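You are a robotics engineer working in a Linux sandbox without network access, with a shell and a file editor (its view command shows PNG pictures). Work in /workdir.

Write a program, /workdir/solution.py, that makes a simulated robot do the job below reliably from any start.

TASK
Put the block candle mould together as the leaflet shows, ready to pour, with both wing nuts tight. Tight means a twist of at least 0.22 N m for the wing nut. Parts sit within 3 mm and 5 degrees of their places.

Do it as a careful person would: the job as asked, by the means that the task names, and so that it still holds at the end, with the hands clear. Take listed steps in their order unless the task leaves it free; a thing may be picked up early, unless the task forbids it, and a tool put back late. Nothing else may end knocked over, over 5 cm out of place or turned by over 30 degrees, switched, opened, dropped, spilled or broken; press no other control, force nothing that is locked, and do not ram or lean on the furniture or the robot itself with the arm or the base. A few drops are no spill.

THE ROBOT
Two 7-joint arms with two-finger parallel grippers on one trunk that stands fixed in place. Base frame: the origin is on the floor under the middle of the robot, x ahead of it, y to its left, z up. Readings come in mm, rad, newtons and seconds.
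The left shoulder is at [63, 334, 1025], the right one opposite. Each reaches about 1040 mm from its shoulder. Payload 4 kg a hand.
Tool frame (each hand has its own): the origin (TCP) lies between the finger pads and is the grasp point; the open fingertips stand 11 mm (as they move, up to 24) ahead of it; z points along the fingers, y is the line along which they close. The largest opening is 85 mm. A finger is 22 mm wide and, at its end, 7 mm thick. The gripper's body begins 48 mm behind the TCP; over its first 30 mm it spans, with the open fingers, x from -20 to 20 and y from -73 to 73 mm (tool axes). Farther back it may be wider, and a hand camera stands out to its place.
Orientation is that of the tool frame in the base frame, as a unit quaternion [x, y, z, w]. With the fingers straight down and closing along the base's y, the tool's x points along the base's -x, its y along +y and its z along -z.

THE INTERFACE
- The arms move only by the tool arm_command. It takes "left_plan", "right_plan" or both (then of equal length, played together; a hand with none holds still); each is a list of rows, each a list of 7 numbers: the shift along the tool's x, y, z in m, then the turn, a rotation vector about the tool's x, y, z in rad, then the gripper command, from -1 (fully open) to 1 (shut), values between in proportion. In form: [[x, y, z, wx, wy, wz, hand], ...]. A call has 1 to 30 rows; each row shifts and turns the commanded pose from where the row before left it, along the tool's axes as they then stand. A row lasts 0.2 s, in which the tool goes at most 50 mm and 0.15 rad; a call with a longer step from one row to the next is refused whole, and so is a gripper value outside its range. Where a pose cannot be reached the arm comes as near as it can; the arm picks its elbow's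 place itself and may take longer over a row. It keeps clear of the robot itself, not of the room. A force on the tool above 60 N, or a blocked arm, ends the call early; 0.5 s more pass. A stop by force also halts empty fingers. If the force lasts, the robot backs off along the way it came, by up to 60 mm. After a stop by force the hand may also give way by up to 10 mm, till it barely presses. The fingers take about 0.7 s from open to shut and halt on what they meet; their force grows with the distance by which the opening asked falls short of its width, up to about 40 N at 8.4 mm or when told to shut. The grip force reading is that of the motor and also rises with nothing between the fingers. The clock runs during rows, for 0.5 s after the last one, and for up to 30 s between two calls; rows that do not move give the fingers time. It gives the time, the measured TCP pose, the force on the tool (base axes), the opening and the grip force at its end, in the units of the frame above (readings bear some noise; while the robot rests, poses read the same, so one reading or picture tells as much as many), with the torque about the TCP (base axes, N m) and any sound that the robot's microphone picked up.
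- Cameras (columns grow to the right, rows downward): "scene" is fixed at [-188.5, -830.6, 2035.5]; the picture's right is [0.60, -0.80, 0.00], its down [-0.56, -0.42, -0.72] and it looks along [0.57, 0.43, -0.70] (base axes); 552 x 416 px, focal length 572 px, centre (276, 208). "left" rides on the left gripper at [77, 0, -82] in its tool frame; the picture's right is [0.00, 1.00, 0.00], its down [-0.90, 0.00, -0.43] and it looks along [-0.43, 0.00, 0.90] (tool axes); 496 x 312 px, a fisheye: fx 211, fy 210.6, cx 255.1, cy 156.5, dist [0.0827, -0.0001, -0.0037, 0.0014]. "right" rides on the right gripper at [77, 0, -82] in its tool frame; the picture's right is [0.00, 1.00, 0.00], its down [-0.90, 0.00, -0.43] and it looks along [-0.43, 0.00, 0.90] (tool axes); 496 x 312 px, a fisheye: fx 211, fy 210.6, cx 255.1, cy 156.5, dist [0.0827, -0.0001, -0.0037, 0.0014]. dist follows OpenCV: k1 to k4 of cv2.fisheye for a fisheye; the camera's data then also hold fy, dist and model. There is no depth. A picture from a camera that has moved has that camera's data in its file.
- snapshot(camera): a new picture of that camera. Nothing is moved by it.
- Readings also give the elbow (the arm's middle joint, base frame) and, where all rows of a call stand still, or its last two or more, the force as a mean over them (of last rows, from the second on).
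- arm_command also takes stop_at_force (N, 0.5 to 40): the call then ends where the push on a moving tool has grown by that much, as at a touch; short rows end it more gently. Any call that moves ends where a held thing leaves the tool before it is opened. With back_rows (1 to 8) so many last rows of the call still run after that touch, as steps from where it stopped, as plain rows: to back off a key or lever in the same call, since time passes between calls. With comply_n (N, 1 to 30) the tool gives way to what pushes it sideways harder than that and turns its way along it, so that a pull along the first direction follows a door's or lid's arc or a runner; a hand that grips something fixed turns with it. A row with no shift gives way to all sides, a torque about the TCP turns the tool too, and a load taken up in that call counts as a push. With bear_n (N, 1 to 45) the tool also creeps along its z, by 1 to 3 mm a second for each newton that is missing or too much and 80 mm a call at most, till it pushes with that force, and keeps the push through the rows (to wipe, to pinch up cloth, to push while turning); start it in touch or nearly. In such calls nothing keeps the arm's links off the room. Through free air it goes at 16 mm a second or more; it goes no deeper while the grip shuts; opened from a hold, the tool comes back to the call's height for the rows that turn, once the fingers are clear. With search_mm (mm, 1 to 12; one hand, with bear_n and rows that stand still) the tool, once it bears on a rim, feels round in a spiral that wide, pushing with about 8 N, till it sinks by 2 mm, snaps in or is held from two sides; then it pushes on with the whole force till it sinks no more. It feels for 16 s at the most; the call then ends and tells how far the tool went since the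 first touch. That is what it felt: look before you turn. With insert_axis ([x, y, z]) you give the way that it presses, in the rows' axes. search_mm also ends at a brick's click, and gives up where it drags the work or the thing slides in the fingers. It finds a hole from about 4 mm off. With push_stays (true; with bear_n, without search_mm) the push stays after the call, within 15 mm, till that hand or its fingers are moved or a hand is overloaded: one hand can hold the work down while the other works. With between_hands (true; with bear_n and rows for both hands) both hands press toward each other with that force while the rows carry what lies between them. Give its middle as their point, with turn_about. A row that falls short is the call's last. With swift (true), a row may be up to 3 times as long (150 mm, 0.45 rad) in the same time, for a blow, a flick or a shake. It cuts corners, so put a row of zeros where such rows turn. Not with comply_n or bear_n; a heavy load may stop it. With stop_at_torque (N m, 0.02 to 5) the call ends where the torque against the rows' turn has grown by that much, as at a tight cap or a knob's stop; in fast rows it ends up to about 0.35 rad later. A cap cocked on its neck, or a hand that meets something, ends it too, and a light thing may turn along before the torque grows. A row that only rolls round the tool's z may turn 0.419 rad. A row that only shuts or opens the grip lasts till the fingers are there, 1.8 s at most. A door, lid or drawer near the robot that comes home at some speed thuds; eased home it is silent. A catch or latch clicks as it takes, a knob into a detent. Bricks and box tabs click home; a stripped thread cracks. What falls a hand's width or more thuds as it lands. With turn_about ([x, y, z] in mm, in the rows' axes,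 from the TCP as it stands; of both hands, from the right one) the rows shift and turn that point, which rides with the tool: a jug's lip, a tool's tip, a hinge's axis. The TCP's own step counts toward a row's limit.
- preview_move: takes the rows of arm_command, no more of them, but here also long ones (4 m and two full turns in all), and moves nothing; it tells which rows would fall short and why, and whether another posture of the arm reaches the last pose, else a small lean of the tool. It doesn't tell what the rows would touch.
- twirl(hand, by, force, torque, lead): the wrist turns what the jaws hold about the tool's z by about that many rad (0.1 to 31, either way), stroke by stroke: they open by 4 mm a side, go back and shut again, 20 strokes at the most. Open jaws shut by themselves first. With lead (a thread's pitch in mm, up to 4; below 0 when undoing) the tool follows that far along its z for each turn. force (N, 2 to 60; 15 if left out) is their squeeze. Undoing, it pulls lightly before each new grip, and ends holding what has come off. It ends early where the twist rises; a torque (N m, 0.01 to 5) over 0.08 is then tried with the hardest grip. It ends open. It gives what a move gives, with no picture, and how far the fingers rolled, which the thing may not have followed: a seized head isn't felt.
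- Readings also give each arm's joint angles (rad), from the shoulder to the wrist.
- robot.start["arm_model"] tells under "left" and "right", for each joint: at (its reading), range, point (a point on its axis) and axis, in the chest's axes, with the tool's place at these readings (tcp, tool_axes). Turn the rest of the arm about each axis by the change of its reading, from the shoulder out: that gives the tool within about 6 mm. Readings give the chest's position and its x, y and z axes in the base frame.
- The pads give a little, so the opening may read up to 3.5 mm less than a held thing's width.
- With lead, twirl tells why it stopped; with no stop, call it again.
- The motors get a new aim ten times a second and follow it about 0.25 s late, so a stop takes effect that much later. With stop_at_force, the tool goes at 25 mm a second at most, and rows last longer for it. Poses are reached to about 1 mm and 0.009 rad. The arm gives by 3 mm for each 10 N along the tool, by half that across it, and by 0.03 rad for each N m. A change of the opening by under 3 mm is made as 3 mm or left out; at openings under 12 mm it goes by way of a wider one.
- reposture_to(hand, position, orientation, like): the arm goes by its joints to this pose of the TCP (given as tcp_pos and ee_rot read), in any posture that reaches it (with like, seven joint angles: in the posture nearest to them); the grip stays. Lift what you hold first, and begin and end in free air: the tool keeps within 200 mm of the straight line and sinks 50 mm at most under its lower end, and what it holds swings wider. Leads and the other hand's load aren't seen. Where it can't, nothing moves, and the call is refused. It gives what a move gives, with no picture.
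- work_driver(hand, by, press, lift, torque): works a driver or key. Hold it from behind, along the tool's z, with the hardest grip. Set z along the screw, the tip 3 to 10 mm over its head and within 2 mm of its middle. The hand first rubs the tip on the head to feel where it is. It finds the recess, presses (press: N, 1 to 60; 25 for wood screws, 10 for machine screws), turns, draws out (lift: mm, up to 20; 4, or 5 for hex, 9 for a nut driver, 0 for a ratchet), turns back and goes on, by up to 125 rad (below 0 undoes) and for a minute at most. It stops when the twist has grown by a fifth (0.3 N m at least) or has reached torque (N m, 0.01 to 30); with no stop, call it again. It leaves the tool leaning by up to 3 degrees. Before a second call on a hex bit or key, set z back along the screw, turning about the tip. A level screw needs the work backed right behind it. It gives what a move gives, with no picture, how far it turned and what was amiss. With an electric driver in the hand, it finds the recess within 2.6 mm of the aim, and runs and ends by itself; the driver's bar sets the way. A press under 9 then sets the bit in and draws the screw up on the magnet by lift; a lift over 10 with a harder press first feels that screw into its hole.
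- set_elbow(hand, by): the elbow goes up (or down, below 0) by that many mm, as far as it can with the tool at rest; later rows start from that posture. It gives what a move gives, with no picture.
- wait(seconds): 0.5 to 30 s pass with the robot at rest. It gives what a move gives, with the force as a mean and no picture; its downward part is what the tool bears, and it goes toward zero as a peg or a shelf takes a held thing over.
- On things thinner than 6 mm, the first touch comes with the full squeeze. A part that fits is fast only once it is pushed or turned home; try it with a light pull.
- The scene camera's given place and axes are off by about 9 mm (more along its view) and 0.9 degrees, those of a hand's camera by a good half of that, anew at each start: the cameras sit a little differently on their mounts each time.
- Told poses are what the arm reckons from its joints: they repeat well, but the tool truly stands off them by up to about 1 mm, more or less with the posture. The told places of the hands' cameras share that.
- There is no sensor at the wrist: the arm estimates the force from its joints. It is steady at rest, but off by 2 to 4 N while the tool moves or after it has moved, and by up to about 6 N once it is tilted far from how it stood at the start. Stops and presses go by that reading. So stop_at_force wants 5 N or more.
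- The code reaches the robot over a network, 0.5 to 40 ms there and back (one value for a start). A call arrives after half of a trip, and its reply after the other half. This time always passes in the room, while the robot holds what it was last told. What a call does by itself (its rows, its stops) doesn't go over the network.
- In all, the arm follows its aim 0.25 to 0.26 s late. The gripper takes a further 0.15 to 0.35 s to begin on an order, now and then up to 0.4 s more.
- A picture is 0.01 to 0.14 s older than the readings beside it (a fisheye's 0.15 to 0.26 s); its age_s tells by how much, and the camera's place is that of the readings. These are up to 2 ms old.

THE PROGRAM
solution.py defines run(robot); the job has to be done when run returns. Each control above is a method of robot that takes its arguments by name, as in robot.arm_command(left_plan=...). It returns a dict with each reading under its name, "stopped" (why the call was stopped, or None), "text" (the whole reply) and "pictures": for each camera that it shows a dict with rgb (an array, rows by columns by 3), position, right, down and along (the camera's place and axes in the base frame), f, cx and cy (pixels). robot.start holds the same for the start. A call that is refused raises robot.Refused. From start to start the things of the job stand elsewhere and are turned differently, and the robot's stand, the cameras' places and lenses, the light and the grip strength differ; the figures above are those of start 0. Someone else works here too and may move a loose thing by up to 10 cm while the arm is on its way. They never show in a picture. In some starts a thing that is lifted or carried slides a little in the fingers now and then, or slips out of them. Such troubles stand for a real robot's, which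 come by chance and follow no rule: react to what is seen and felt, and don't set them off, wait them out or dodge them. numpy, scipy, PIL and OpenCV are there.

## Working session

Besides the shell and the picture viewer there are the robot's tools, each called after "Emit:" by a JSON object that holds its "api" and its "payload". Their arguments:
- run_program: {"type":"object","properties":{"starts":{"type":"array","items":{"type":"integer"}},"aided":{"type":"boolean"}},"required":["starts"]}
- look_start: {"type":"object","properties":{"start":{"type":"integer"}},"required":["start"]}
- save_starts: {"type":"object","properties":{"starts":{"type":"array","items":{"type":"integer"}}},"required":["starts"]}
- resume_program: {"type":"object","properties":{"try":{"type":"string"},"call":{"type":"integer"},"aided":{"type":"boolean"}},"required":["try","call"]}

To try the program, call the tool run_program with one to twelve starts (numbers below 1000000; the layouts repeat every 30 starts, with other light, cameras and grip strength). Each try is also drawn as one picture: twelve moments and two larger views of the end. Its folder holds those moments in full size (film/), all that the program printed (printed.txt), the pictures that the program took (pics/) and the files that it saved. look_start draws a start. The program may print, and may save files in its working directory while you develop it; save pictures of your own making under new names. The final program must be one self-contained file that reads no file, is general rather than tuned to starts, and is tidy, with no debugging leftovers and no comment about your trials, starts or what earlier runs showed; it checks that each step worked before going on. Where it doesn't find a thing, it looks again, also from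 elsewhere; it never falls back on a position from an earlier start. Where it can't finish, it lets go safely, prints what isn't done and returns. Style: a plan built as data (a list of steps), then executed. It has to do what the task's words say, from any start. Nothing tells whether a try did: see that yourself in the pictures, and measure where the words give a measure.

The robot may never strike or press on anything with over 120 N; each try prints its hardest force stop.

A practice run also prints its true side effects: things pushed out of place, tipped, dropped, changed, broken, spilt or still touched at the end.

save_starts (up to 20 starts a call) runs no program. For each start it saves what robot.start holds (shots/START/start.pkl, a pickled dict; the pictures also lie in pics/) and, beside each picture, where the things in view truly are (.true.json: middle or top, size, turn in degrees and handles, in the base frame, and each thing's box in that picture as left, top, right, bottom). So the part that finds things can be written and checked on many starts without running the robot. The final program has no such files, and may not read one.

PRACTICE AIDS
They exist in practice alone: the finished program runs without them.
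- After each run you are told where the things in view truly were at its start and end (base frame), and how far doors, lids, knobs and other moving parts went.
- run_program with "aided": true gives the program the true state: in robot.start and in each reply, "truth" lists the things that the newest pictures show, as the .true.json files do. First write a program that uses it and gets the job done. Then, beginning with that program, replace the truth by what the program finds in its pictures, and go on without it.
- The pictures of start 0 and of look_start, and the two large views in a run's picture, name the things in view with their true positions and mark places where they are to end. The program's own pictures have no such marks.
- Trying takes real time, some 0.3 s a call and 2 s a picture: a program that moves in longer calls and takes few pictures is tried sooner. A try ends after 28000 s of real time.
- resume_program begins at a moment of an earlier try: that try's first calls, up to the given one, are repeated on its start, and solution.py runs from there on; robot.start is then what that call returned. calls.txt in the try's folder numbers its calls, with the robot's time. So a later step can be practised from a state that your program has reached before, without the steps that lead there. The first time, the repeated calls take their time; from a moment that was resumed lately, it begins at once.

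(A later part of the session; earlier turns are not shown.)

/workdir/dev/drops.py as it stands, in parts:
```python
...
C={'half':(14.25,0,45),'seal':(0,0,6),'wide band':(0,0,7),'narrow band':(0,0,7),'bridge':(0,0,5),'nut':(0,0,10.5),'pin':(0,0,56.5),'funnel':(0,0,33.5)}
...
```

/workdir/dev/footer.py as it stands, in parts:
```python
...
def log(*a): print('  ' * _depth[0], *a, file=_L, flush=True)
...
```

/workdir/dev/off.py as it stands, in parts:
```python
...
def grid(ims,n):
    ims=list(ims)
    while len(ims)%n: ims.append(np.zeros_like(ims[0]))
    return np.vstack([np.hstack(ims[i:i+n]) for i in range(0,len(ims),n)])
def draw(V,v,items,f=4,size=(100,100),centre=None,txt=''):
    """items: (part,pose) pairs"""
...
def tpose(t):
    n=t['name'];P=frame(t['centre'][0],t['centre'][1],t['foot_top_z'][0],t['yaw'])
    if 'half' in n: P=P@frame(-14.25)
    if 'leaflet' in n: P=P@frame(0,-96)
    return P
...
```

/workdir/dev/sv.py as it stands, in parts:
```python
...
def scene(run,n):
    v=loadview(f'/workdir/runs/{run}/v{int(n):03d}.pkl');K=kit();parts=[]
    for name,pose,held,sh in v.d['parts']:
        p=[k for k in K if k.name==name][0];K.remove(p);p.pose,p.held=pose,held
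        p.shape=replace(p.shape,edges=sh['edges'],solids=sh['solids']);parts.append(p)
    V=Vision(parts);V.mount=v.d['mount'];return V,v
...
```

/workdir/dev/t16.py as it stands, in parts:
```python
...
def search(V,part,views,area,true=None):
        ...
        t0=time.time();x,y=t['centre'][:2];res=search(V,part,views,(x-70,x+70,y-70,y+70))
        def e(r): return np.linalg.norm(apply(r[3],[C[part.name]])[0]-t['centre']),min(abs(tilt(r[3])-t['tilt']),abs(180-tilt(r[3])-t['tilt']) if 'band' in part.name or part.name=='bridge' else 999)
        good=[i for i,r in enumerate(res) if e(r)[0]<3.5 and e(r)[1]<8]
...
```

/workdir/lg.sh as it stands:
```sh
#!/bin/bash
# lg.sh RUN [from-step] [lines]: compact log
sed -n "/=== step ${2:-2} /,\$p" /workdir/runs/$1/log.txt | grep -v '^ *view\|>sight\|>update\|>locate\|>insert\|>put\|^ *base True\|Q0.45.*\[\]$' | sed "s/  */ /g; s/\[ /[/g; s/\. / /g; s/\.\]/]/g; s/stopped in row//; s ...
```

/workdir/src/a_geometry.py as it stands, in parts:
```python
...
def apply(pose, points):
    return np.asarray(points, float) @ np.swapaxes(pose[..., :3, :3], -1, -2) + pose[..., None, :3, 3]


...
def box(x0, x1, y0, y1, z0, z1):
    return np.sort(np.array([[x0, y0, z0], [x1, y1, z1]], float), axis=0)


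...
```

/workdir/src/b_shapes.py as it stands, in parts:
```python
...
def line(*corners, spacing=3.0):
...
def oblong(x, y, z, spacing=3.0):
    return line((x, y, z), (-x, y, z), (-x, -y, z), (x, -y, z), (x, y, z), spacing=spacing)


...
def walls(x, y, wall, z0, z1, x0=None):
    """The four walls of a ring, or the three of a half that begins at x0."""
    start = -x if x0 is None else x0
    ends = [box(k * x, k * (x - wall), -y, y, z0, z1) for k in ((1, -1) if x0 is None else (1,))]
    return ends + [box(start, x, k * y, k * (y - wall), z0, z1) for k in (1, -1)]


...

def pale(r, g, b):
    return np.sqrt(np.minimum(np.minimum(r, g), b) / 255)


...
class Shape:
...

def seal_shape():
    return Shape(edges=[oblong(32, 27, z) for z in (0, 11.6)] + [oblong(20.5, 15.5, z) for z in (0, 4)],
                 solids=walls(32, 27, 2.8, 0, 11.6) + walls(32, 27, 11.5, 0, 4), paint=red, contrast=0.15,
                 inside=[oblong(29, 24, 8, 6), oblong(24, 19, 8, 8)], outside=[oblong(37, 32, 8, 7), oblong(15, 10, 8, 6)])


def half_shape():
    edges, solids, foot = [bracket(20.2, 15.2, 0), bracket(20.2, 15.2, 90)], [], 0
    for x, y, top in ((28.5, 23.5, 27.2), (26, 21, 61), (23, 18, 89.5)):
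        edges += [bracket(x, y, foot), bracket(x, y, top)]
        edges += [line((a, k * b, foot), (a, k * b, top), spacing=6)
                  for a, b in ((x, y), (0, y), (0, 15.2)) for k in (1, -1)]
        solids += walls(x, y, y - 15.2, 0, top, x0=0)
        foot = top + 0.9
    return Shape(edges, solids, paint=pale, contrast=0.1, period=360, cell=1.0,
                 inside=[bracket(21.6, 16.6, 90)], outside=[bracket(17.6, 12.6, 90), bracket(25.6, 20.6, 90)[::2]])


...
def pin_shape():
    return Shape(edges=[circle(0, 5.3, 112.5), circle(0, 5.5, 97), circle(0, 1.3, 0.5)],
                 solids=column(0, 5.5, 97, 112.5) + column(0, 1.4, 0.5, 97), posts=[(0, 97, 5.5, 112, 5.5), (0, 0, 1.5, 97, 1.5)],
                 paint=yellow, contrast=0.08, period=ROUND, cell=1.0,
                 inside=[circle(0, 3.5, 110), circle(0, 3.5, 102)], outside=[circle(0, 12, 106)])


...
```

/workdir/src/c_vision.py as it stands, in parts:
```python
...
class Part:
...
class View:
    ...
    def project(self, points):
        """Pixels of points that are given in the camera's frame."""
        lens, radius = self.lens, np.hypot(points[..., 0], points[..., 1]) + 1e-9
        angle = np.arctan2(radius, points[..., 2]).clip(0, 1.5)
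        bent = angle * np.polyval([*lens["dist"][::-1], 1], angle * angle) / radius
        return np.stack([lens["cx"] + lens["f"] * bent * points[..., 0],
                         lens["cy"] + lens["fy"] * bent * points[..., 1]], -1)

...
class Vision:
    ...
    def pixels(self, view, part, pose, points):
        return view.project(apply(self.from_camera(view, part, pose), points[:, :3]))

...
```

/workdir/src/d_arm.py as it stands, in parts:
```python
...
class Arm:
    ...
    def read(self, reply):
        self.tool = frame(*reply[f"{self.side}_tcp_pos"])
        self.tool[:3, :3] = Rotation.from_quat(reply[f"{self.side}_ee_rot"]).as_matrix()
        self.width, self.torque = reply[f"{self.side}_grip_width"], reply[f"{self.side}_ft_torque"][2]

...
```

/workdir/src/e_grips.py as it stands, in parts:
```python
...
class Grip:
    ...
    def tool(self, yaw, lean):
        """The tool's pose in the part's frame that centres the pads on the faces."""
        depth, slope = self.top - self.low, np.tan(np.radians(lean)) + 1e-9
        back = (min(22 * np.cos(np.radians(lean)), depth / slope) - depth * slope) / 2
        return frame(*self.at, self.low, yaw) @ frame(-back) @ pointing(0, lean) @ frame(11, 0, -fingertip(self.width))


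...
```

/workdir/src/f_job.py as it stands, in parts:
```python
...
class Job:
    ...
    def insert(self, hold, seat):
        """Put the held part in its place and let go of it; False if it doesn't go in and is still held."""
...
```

```bash
cd /workdir && cat > dev/t19.py <<'EOF'
import sys;sys.path.insert(0,'/workdir/dev')
from sv import *
import re
ims=[]
for s in (5,9,13,27,8,28):
    run=f'029_start{s}';L=open(f'runs/{run}/log.txt').read().split('>aim pin')[1];ns=[int(x) for x in re.findall(r'view (\d+)',L)[:2]]
    V,v=scene(run,ns[1]);p=[p for p in V.parts if p.name=='pin'][0];p.shape=pin_shape()
    c=V.pixels(v,p,p.pose,np.array([[0,0,45.]]))[0]
    ims+=[draw(V,v,[],5,(24,80),c,str(s)),draw(V,v,[(p,p.pose)],5,(24,80),c)]
cv2.imwrite('view/a.png',grid(ims,12))
EOF
python3 dev/t19.py
```

```text
(no output)
```

View /workdir/view/a.png

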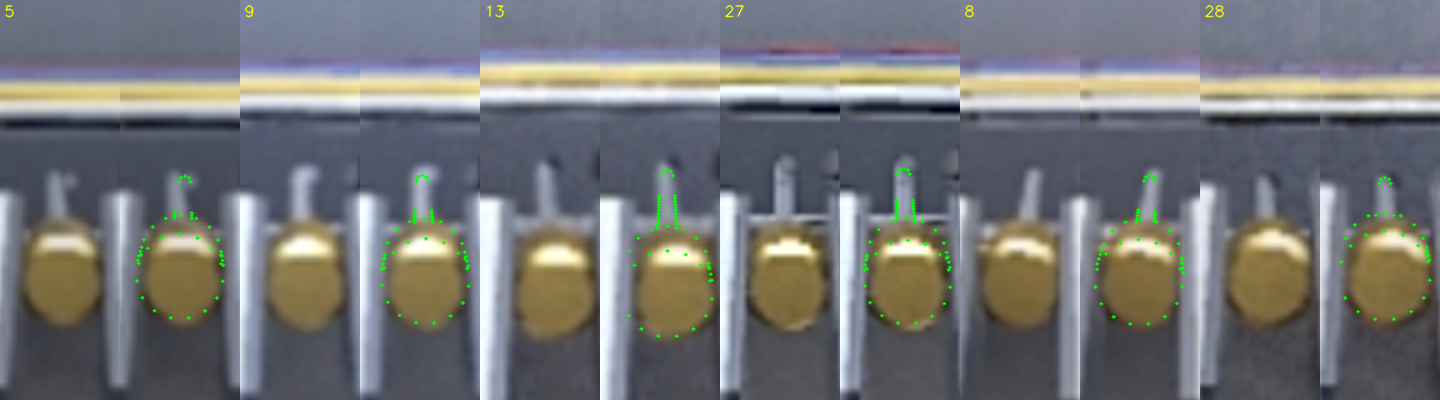

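```bash
cd /workdir && cat > dev/t20.py <<'EOF'
"""in-hand error less the base's error at the last low view of each aim"""
import re,sys,glob,numpy as np,collections
np.set_printoptions(suppress=True,precision=1,linewidth=200)
R=collections.defaultdict(list);A=lambda s:np.array(s.split(),float)
for f in sorted(sum((glob.glob(f'runs/{a}*/log.txt') for a in sys.argv[1:]),[])):
    for l in open(f):
        m=re.search(r'>aim (\w+)',l)
        if m: name=m[1]
        m=re.search(r'load (?:\w+ )?\[(.*?)\] m(\S+).*TRUE \[(.*?)\] tilt (\d+)',l)
        if m: e=A(m[1])[:3]-A(m[3])[:3];t=int(m[4]);mm=float(m[2])
        m=re.search(r'base True \[(.*?)\].*TRUE \[(.*?)\]',l)
        if m: b=A(m[1])[:3]-A(m[2])[:3]
        if '>lower' in l: R[name].append([*(e-b)[:2],e[2],t,mm*10])
for k,v in R.items(): v=np.array(v);print(k,len(v),'median',np.median(v,0),'sd',v.std(0),'max',abs(v).max(0))
EOF
python3 dev/t20.py 029 025; ./lg.sh 029_start23 3 24 | cut -c1-135
```

```text
seal 20 median [ 0.3 -0.1  1.9  0.   8.3] sd [0.4 0.6 1.6 1.5 0.9] max [1.1 1.2 3.6 7.  9.3]
half 41 median [ 0.6 -0.1  0.3  0.   7.8] sd [3.2 0.7 3.2 1.2 1.3] max [16.1  1.7 11.3  6.   9.8]
wide 19 median [ 0.5 -0.2  1.7  0.   8.6] sd [0.4 0.5 0.5 0.9 0.6] max [1.  0.8 2.7 3.  9.9]
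narrow 17 median [0.8 0.  0.9 0.  7.8] sd [0.7 0.4 0.5 0.2 0.7] max [2.1 0.9 1.5 1.  9.2]
bridge 25 median [0.1 0.2 1.2 0.  8.1] sd [0.5 1.  0.8 0.6 1.1] max [1.2 1.9 4.1 3.  9.8]
nut 30 median [-0.1  0.5  0.9  0.   8. ] sd [0.5 1.  1.4 0.9 0.5] max [0.9 1.9 4.8 4.  9.1]
pin 20 median [-0.4 -0.4  0.5  1.   7.9] sd [1.  0.5 0.6 0.4 0.8] max [2.9 1.1 1.6 2.  8.9]
funnel 15 median [-0.9 -0.4  3.   0.   7.5] sd [1.  0.4 2.4 3.1 0.5] max [2.7 1.1 7.2 9.  8.1]
 === step 3 call 114 t185.9
 >take half lean25 c6.9 [call 114 t185.9]
 at [642.08 55.11 900 -70.4 0 ] TRUE [642.13 55.39 900 -70 ] tilt 0
 = False
 = True [642.19 54.67 900 -69.95 0 ] w 2.9 TRUE [642.13 55.39 900 -70 ] tilt 0
 >aim half lean25 c6.9 [call 125 t199.8]
 load False [625.35 -207.98 1055.38 -79.86 0.32] m0.37 inhand [21.79 -7.3 106.3 ] TRUE [624.53 -206.97 1048 -80 ] tilt 2
 = False
 >aim half lean25 c6.9 [call 129 t207.6]
 load True [625.63 -209.66 1054.09 -79.94 0.29] m0.45 inhand [22.4 -6.51 106.53] TRUE [625.53 -208.97 1047 -80 ] tilt 2
 load True [626.65 -209.18 942.51 -79.96 0.18] m0.49 inhand [22.53 -5.64 106.61] TRUE [627.53 -208.97 936 -80 ] tilt 2
 = True
 >lower half lean25 c6.9 [call 136 t216.8]
 play F6} [622.5 -228.3 1033.1] yaw10 f [-1.2, 1.6, -0.1] T 0.02 w 2.9  7 the force
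 play F6} [624.4 -227.7 1033.7] yaw11 f [-0.6, 2.5, 0.6] T 0.07 w 2.9  5 the force
 play F6} [623.3 -228 1033.2] yaw11 f [-2.7, 0.8, 2.2] T 0.1 w 2.9  5 the force
 play F6} [622.1 -227.2 1032.7] yaw11 f [-3.1, -0.6, 0.4] T 0.05 w 2.9  5 the force
 play F6} [622 -228.3 1032.8] yaw11 f [-1.6, 0.8, 1.5] T 0.12 w 2.9  5 the force
 play F6} [622.4 -228.8 1032.8] yaw11 f [-1.4, 1.7, 0.3] T 0.11 w 2.9  5 the force
 play {} [623.7 -228.5 1036.4] yaw11 f [-2.4, 1.8, 4.4] T 0.1 w 0.0  1 the held [] SLIP half moved [-17 -260 30]
 !! Slipped the part slipped out of the fingers
 = True
 >gap half lean25 c6.9 [call 180 t259.1]
 gap 1.5 [-0.41 -1.22 0.66 -0.32 0.29 -0.03] [623.6 -205.41 920.66 -79.99 0.43] m0.73 TRUE [623.53 -204.97 920 -80 ] tilt 0
```

```bash
cd /workdir && python3 - <<'EOF'
p='src/b_shapes.py';s=open(p).read()
a=s.index("def seal_shape():");b=s.index("def half_shape")
s=s[:a]+'''def seal_shape():
    return Shape(edges=[oblong(32, 27, 0), oblong(32, 27, 11.6), oblong(29.2, 24.2, 11.6),
                        oblong(20.5, 15.5, 0), oblong(20.5, 15.5, 4)],
                 solids=walls(32, 27, 2.8, 0, 11.6) + walls(32, 27, 11.5, 0, 4), paint=red, contrast=0.15,
                 inside=[oblong(29, 24, 8, 6), oblong(24, 19, 8, 8)],
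                 outside=[oblong(37, 32, 8, 7), oblong(15, 10, 8, 6)])


'''+s[b:]
open(p,'w').write(s)
p='dev/t16.py';s=open(p).read()
s=s.replace("np.linalg.norm(apply(r[3],[C[part.name]])[0]-t['centre'])","np.linalg.norm((apply(r[3],part.shape.edges[:,:3]).min(0)+apply(r[3],part.shape.edges[:,:3]).max(0))/2-t['centre'])")
open(p,'w').write(s)
EOF
(python3 dev/t16.py half,funnel > /tmp/a.txt &  python3 dev/t16.py nut,pin > /tmp/b.txt; wait; cat /tmp/a.txt /tmp/b.txt)
```

```text
11 18 half t94 BAD e4.4/0 s3.04 m0.76 rank [] [] 6s
11 57 funnel t71 BAD e14.9/4 s1.13 m0.58 rank [] [] 5s
12 18 half t94 OK  e3.3/2 s2.66 m0.84 rank [0] [] 5s
12 55 funnel t71 BAD e16.0/0 s1.14 m0.64 rank [] [] 4s
15 58 funnel t71 BAD e16.6/1 s1.27 m0.63 rank [] [] 5s
16 18 half t94 BAD e4.3/1 s3.18 m0.89 rank [] [] 4s
16 23 half t94 BAD e4.8/0 s3.04 m0.83 rank [] [] 4s
17 18 half t94 BAD e4.3/2 s2.15 m0.77 rank [6] ['s1.65 m0.56'] 4s
19 18 half t94 BAD e8.2/2 s2.29 m0.72 rank [] [] 4s
19 23 half t94 BAD e6.3/1 s2.93 m0.83 rank [] [] 3s
20 18 half t81 OK  e2.6/0 s2.35 m0.89 rank [0] [] 4s
21 18 half t94 BAD e6.9/12 s1.02 m0.53 rank [] [] 3s
21 23 half t94 BAD e5.6/2 s2.36 m0.85 rank [] [] 3s
23 18 half t94 BAD e5.1/2 s2.77 m0.54 rank [] [] 3s
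23 23 half t94 BAD e7.3/3 s2.49 m0.85 rank [] [] 3s
24 23 half t94 BAD e6.5/2 s2.37 m0.92 rank [] [] 5s
24 56 funnel t71 BAD e11.4/1 s1.19 m0.58 rank [] [] 3s
25 16 half t94 BAD e7.4/8 s1.86 m0.67 rank [4] ['s1.37 m0.53'] 3s
26 24 half t94 BAD e7.9/1 s1.79 m0.61 rank [3] ['s1.24 m0.52'] 3s
26 59 funnel t63 BAD e13.5/0 s1.53 m0.67 rank [] [] 3s
11 51 pin t24 BAD e66.0/71 s1.79 m0.49 rank [] [] 2s
15 43 nut t115 BAD e7.4/1 s2.82 m0.67 rank [] [] 4s
15 48 nut t90 OK  e3.3/2 s2.75 m0.80 rank [0] [] 4s
15 53 pin t88 OK  e3.3/0 s3.82 m0.90 rank [0] [] 3s
16 55 nut t115 BAD e3.8/19 s2.59 m0.63 rank [] [] 5s
17 54 pin t83 OK  e2.1/1 s2.71 m0.95 rank [0] [] 4s
19 50 nut t89 BAD e7.1/16 s2.83 m0.70 rank [] [] 4s
21 64 pin t88 BAD e4.1/1 s2.75 m0.92 rank [] [] 3s
24 41 nut t115 BAD e5.0/14 s2.31 m0.60 rank [] [] 3s
24 51 pin t88 BAD e11.3/31 s1.50 m0.75 rank [] [] 2s
26 49 nut t115 BAD e3.4/20 s3.36 m0.70 rank [] [] 3s
26 54 pin t113 BAD e4.2/2 s2.41 m0.93 rank [3] ['s2.42 m0.90'] 2s
```

View /workdir/view/hal.png

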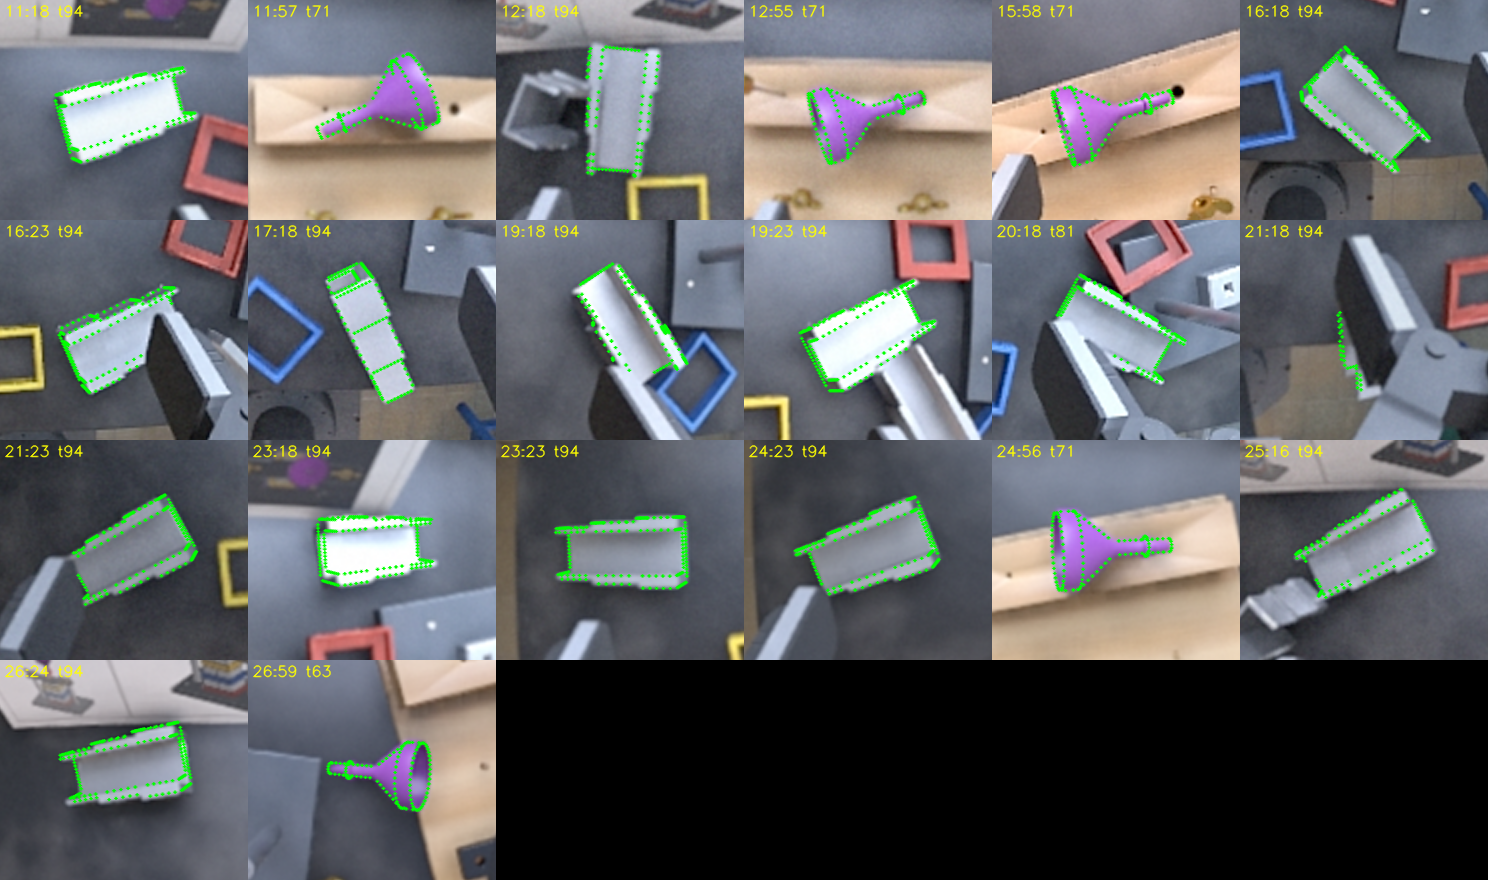

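```bash
cd /workdir && python3 - <<'EOF'
import sys;sys.path.insert(0,'/workdir/dev')
from drops import *
ims=[]
for d in D:
    t=d['truth']
    if t and d['name']=='bridge':
        V,v=scene(d['run'],d['n']);c=v.project(apply(np.linalg.inv(v.tool@V.mount),[t['centre']]))[0]
        ims.append(draw(V,v,[],1.25,(198,170),c,'%s t%d z%d'%(d['run'][9:],t['tilt'],t['centre'][2])));print(d['at'],t['centre'],t['yaw'])
a=grid(ims,6);b=cv2.imread('view/nut.png');w=min(a.shape[1],b.shape[1]);cv2.imwrite('view/a.png',np.vstack([a[:,:w],b[:,:w]]))
EOF
```

```text
[ 586. -455. 1009.] [587.0, -455.0, 921.0] -91.0
[ 602. -442. 1055.] [603.0, -441.0, 921.0] -93.0
[ 572. -487.  939.] [572.0, -487.0, 921.0] -72.0
[ 559. -471. 1055.] [569.0, -471.0, 921.0] -116.0
[ 583. -446. 1009.] [579.0, -445.0, 921.0] -89.0
[ 610. -450.  939.] [609.0, -450.0, 921.0] -80.0
[ 586. -405. 1055.] [582.0, -403.0, 917.0] -94.0
[ 566. -449.  997.] [566.0, -449.0, 921.0] -89.0
[ 608. -504. 1020.] [609.0, -503.0, 921.0] -82.0
[ 597. -463. 1043.] [612.0, -396.0, 917.0] -73.0
[ 565. -480. 1020.] [567.0, -481.0, 921.0] -106.0
[ 619. -481. 1055.] [618.0, -470.0, 921.0] -76.0
```

View /workdir/view/a.png

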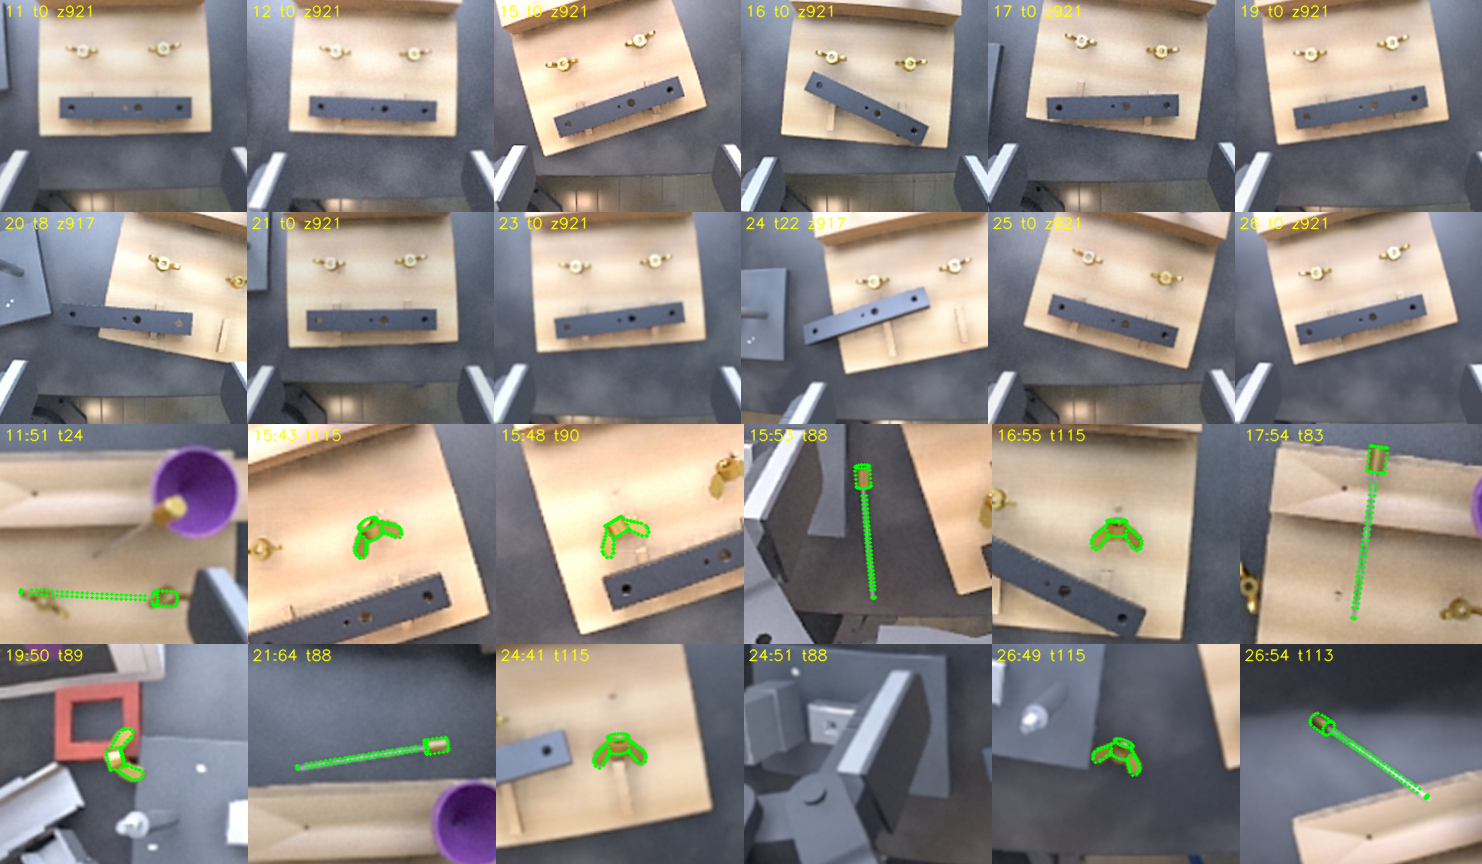

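```bash
cd /workdir
cat >> src/b_shapes.py <<'EOF'


def rack_shape():
    return Shape(edges=[oblong(100, 100, 8, 10), oblong(100, 18, 44, 10) + (0, 70, 0, 0, 0, 0)],
                 solids=[box(-100, 100, -100, 100, 0, 7.5), box(-100, 100, 52, 88, 0, 43.5),
                         *(box(x - 3, x + 3, -90, -50, 0, 15.5) for x in (-40, 40))],
                 paint=wood, contrast=0.06, period=360, cell=3.0,
                 inside=[line((94, 40, 8), (94, -94, 8), (-94, -94, 8), (-94, 40, 8), spacing=20)],
                 outside=[line((107, 40, 8), (107, -107, 8), (-107, -107, 8), (-107, 40, 8), spacing=20)])
EOF
python3 - <<'EOF'
p='/workdir/src/b_shapes.py';s=open(p).read()
s=s.replace('''def pale(r, g, b):''','''def wood(r, g, b):
    return (r - b) / (r + 60)


def pale(r, g, b):''')
open(p,'w').write(s)
EOF
cat > dev/t21.py <<'EOF'
import sys;sys.path.insert(0,'/workdir/dev')
from sv import *
ims=[]
for run,n in (('026_start17',54),('026_start17',55),('026_start11',58),('026_start15',44),('029_start8',1),('029_start23',1)):
    V,v=scene(run,n);t=[t for t in v.truth if 'rack' in t['name']][0];p=Part('rack',rack_shape());p.pose=tpose(t);V.parts=[p]
    V.mount=scene(run,20)[0].mount
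    p.shape.edges=np.vstack([p.shape.edges]+[oblong(3,20,16)+(x,-70,0,0,0,0) for x in (-40,40)])
    ims.append(draw(V,v,[(p,p.pose)],1.9,(260,230)))
print(t);cv2.imwrite('view/a.png',grid(ims,3))
EOF
python3 dev/t21.py
```

```text
{'name': 'fittings rack', 'centre': [678.0, -497.0, 922.0], 'size': [200.0, 200.0, 44.0], 'yaw': -85.0, 'tilt': 0, 'foot_top_z': [900.0, 944.0]}
```

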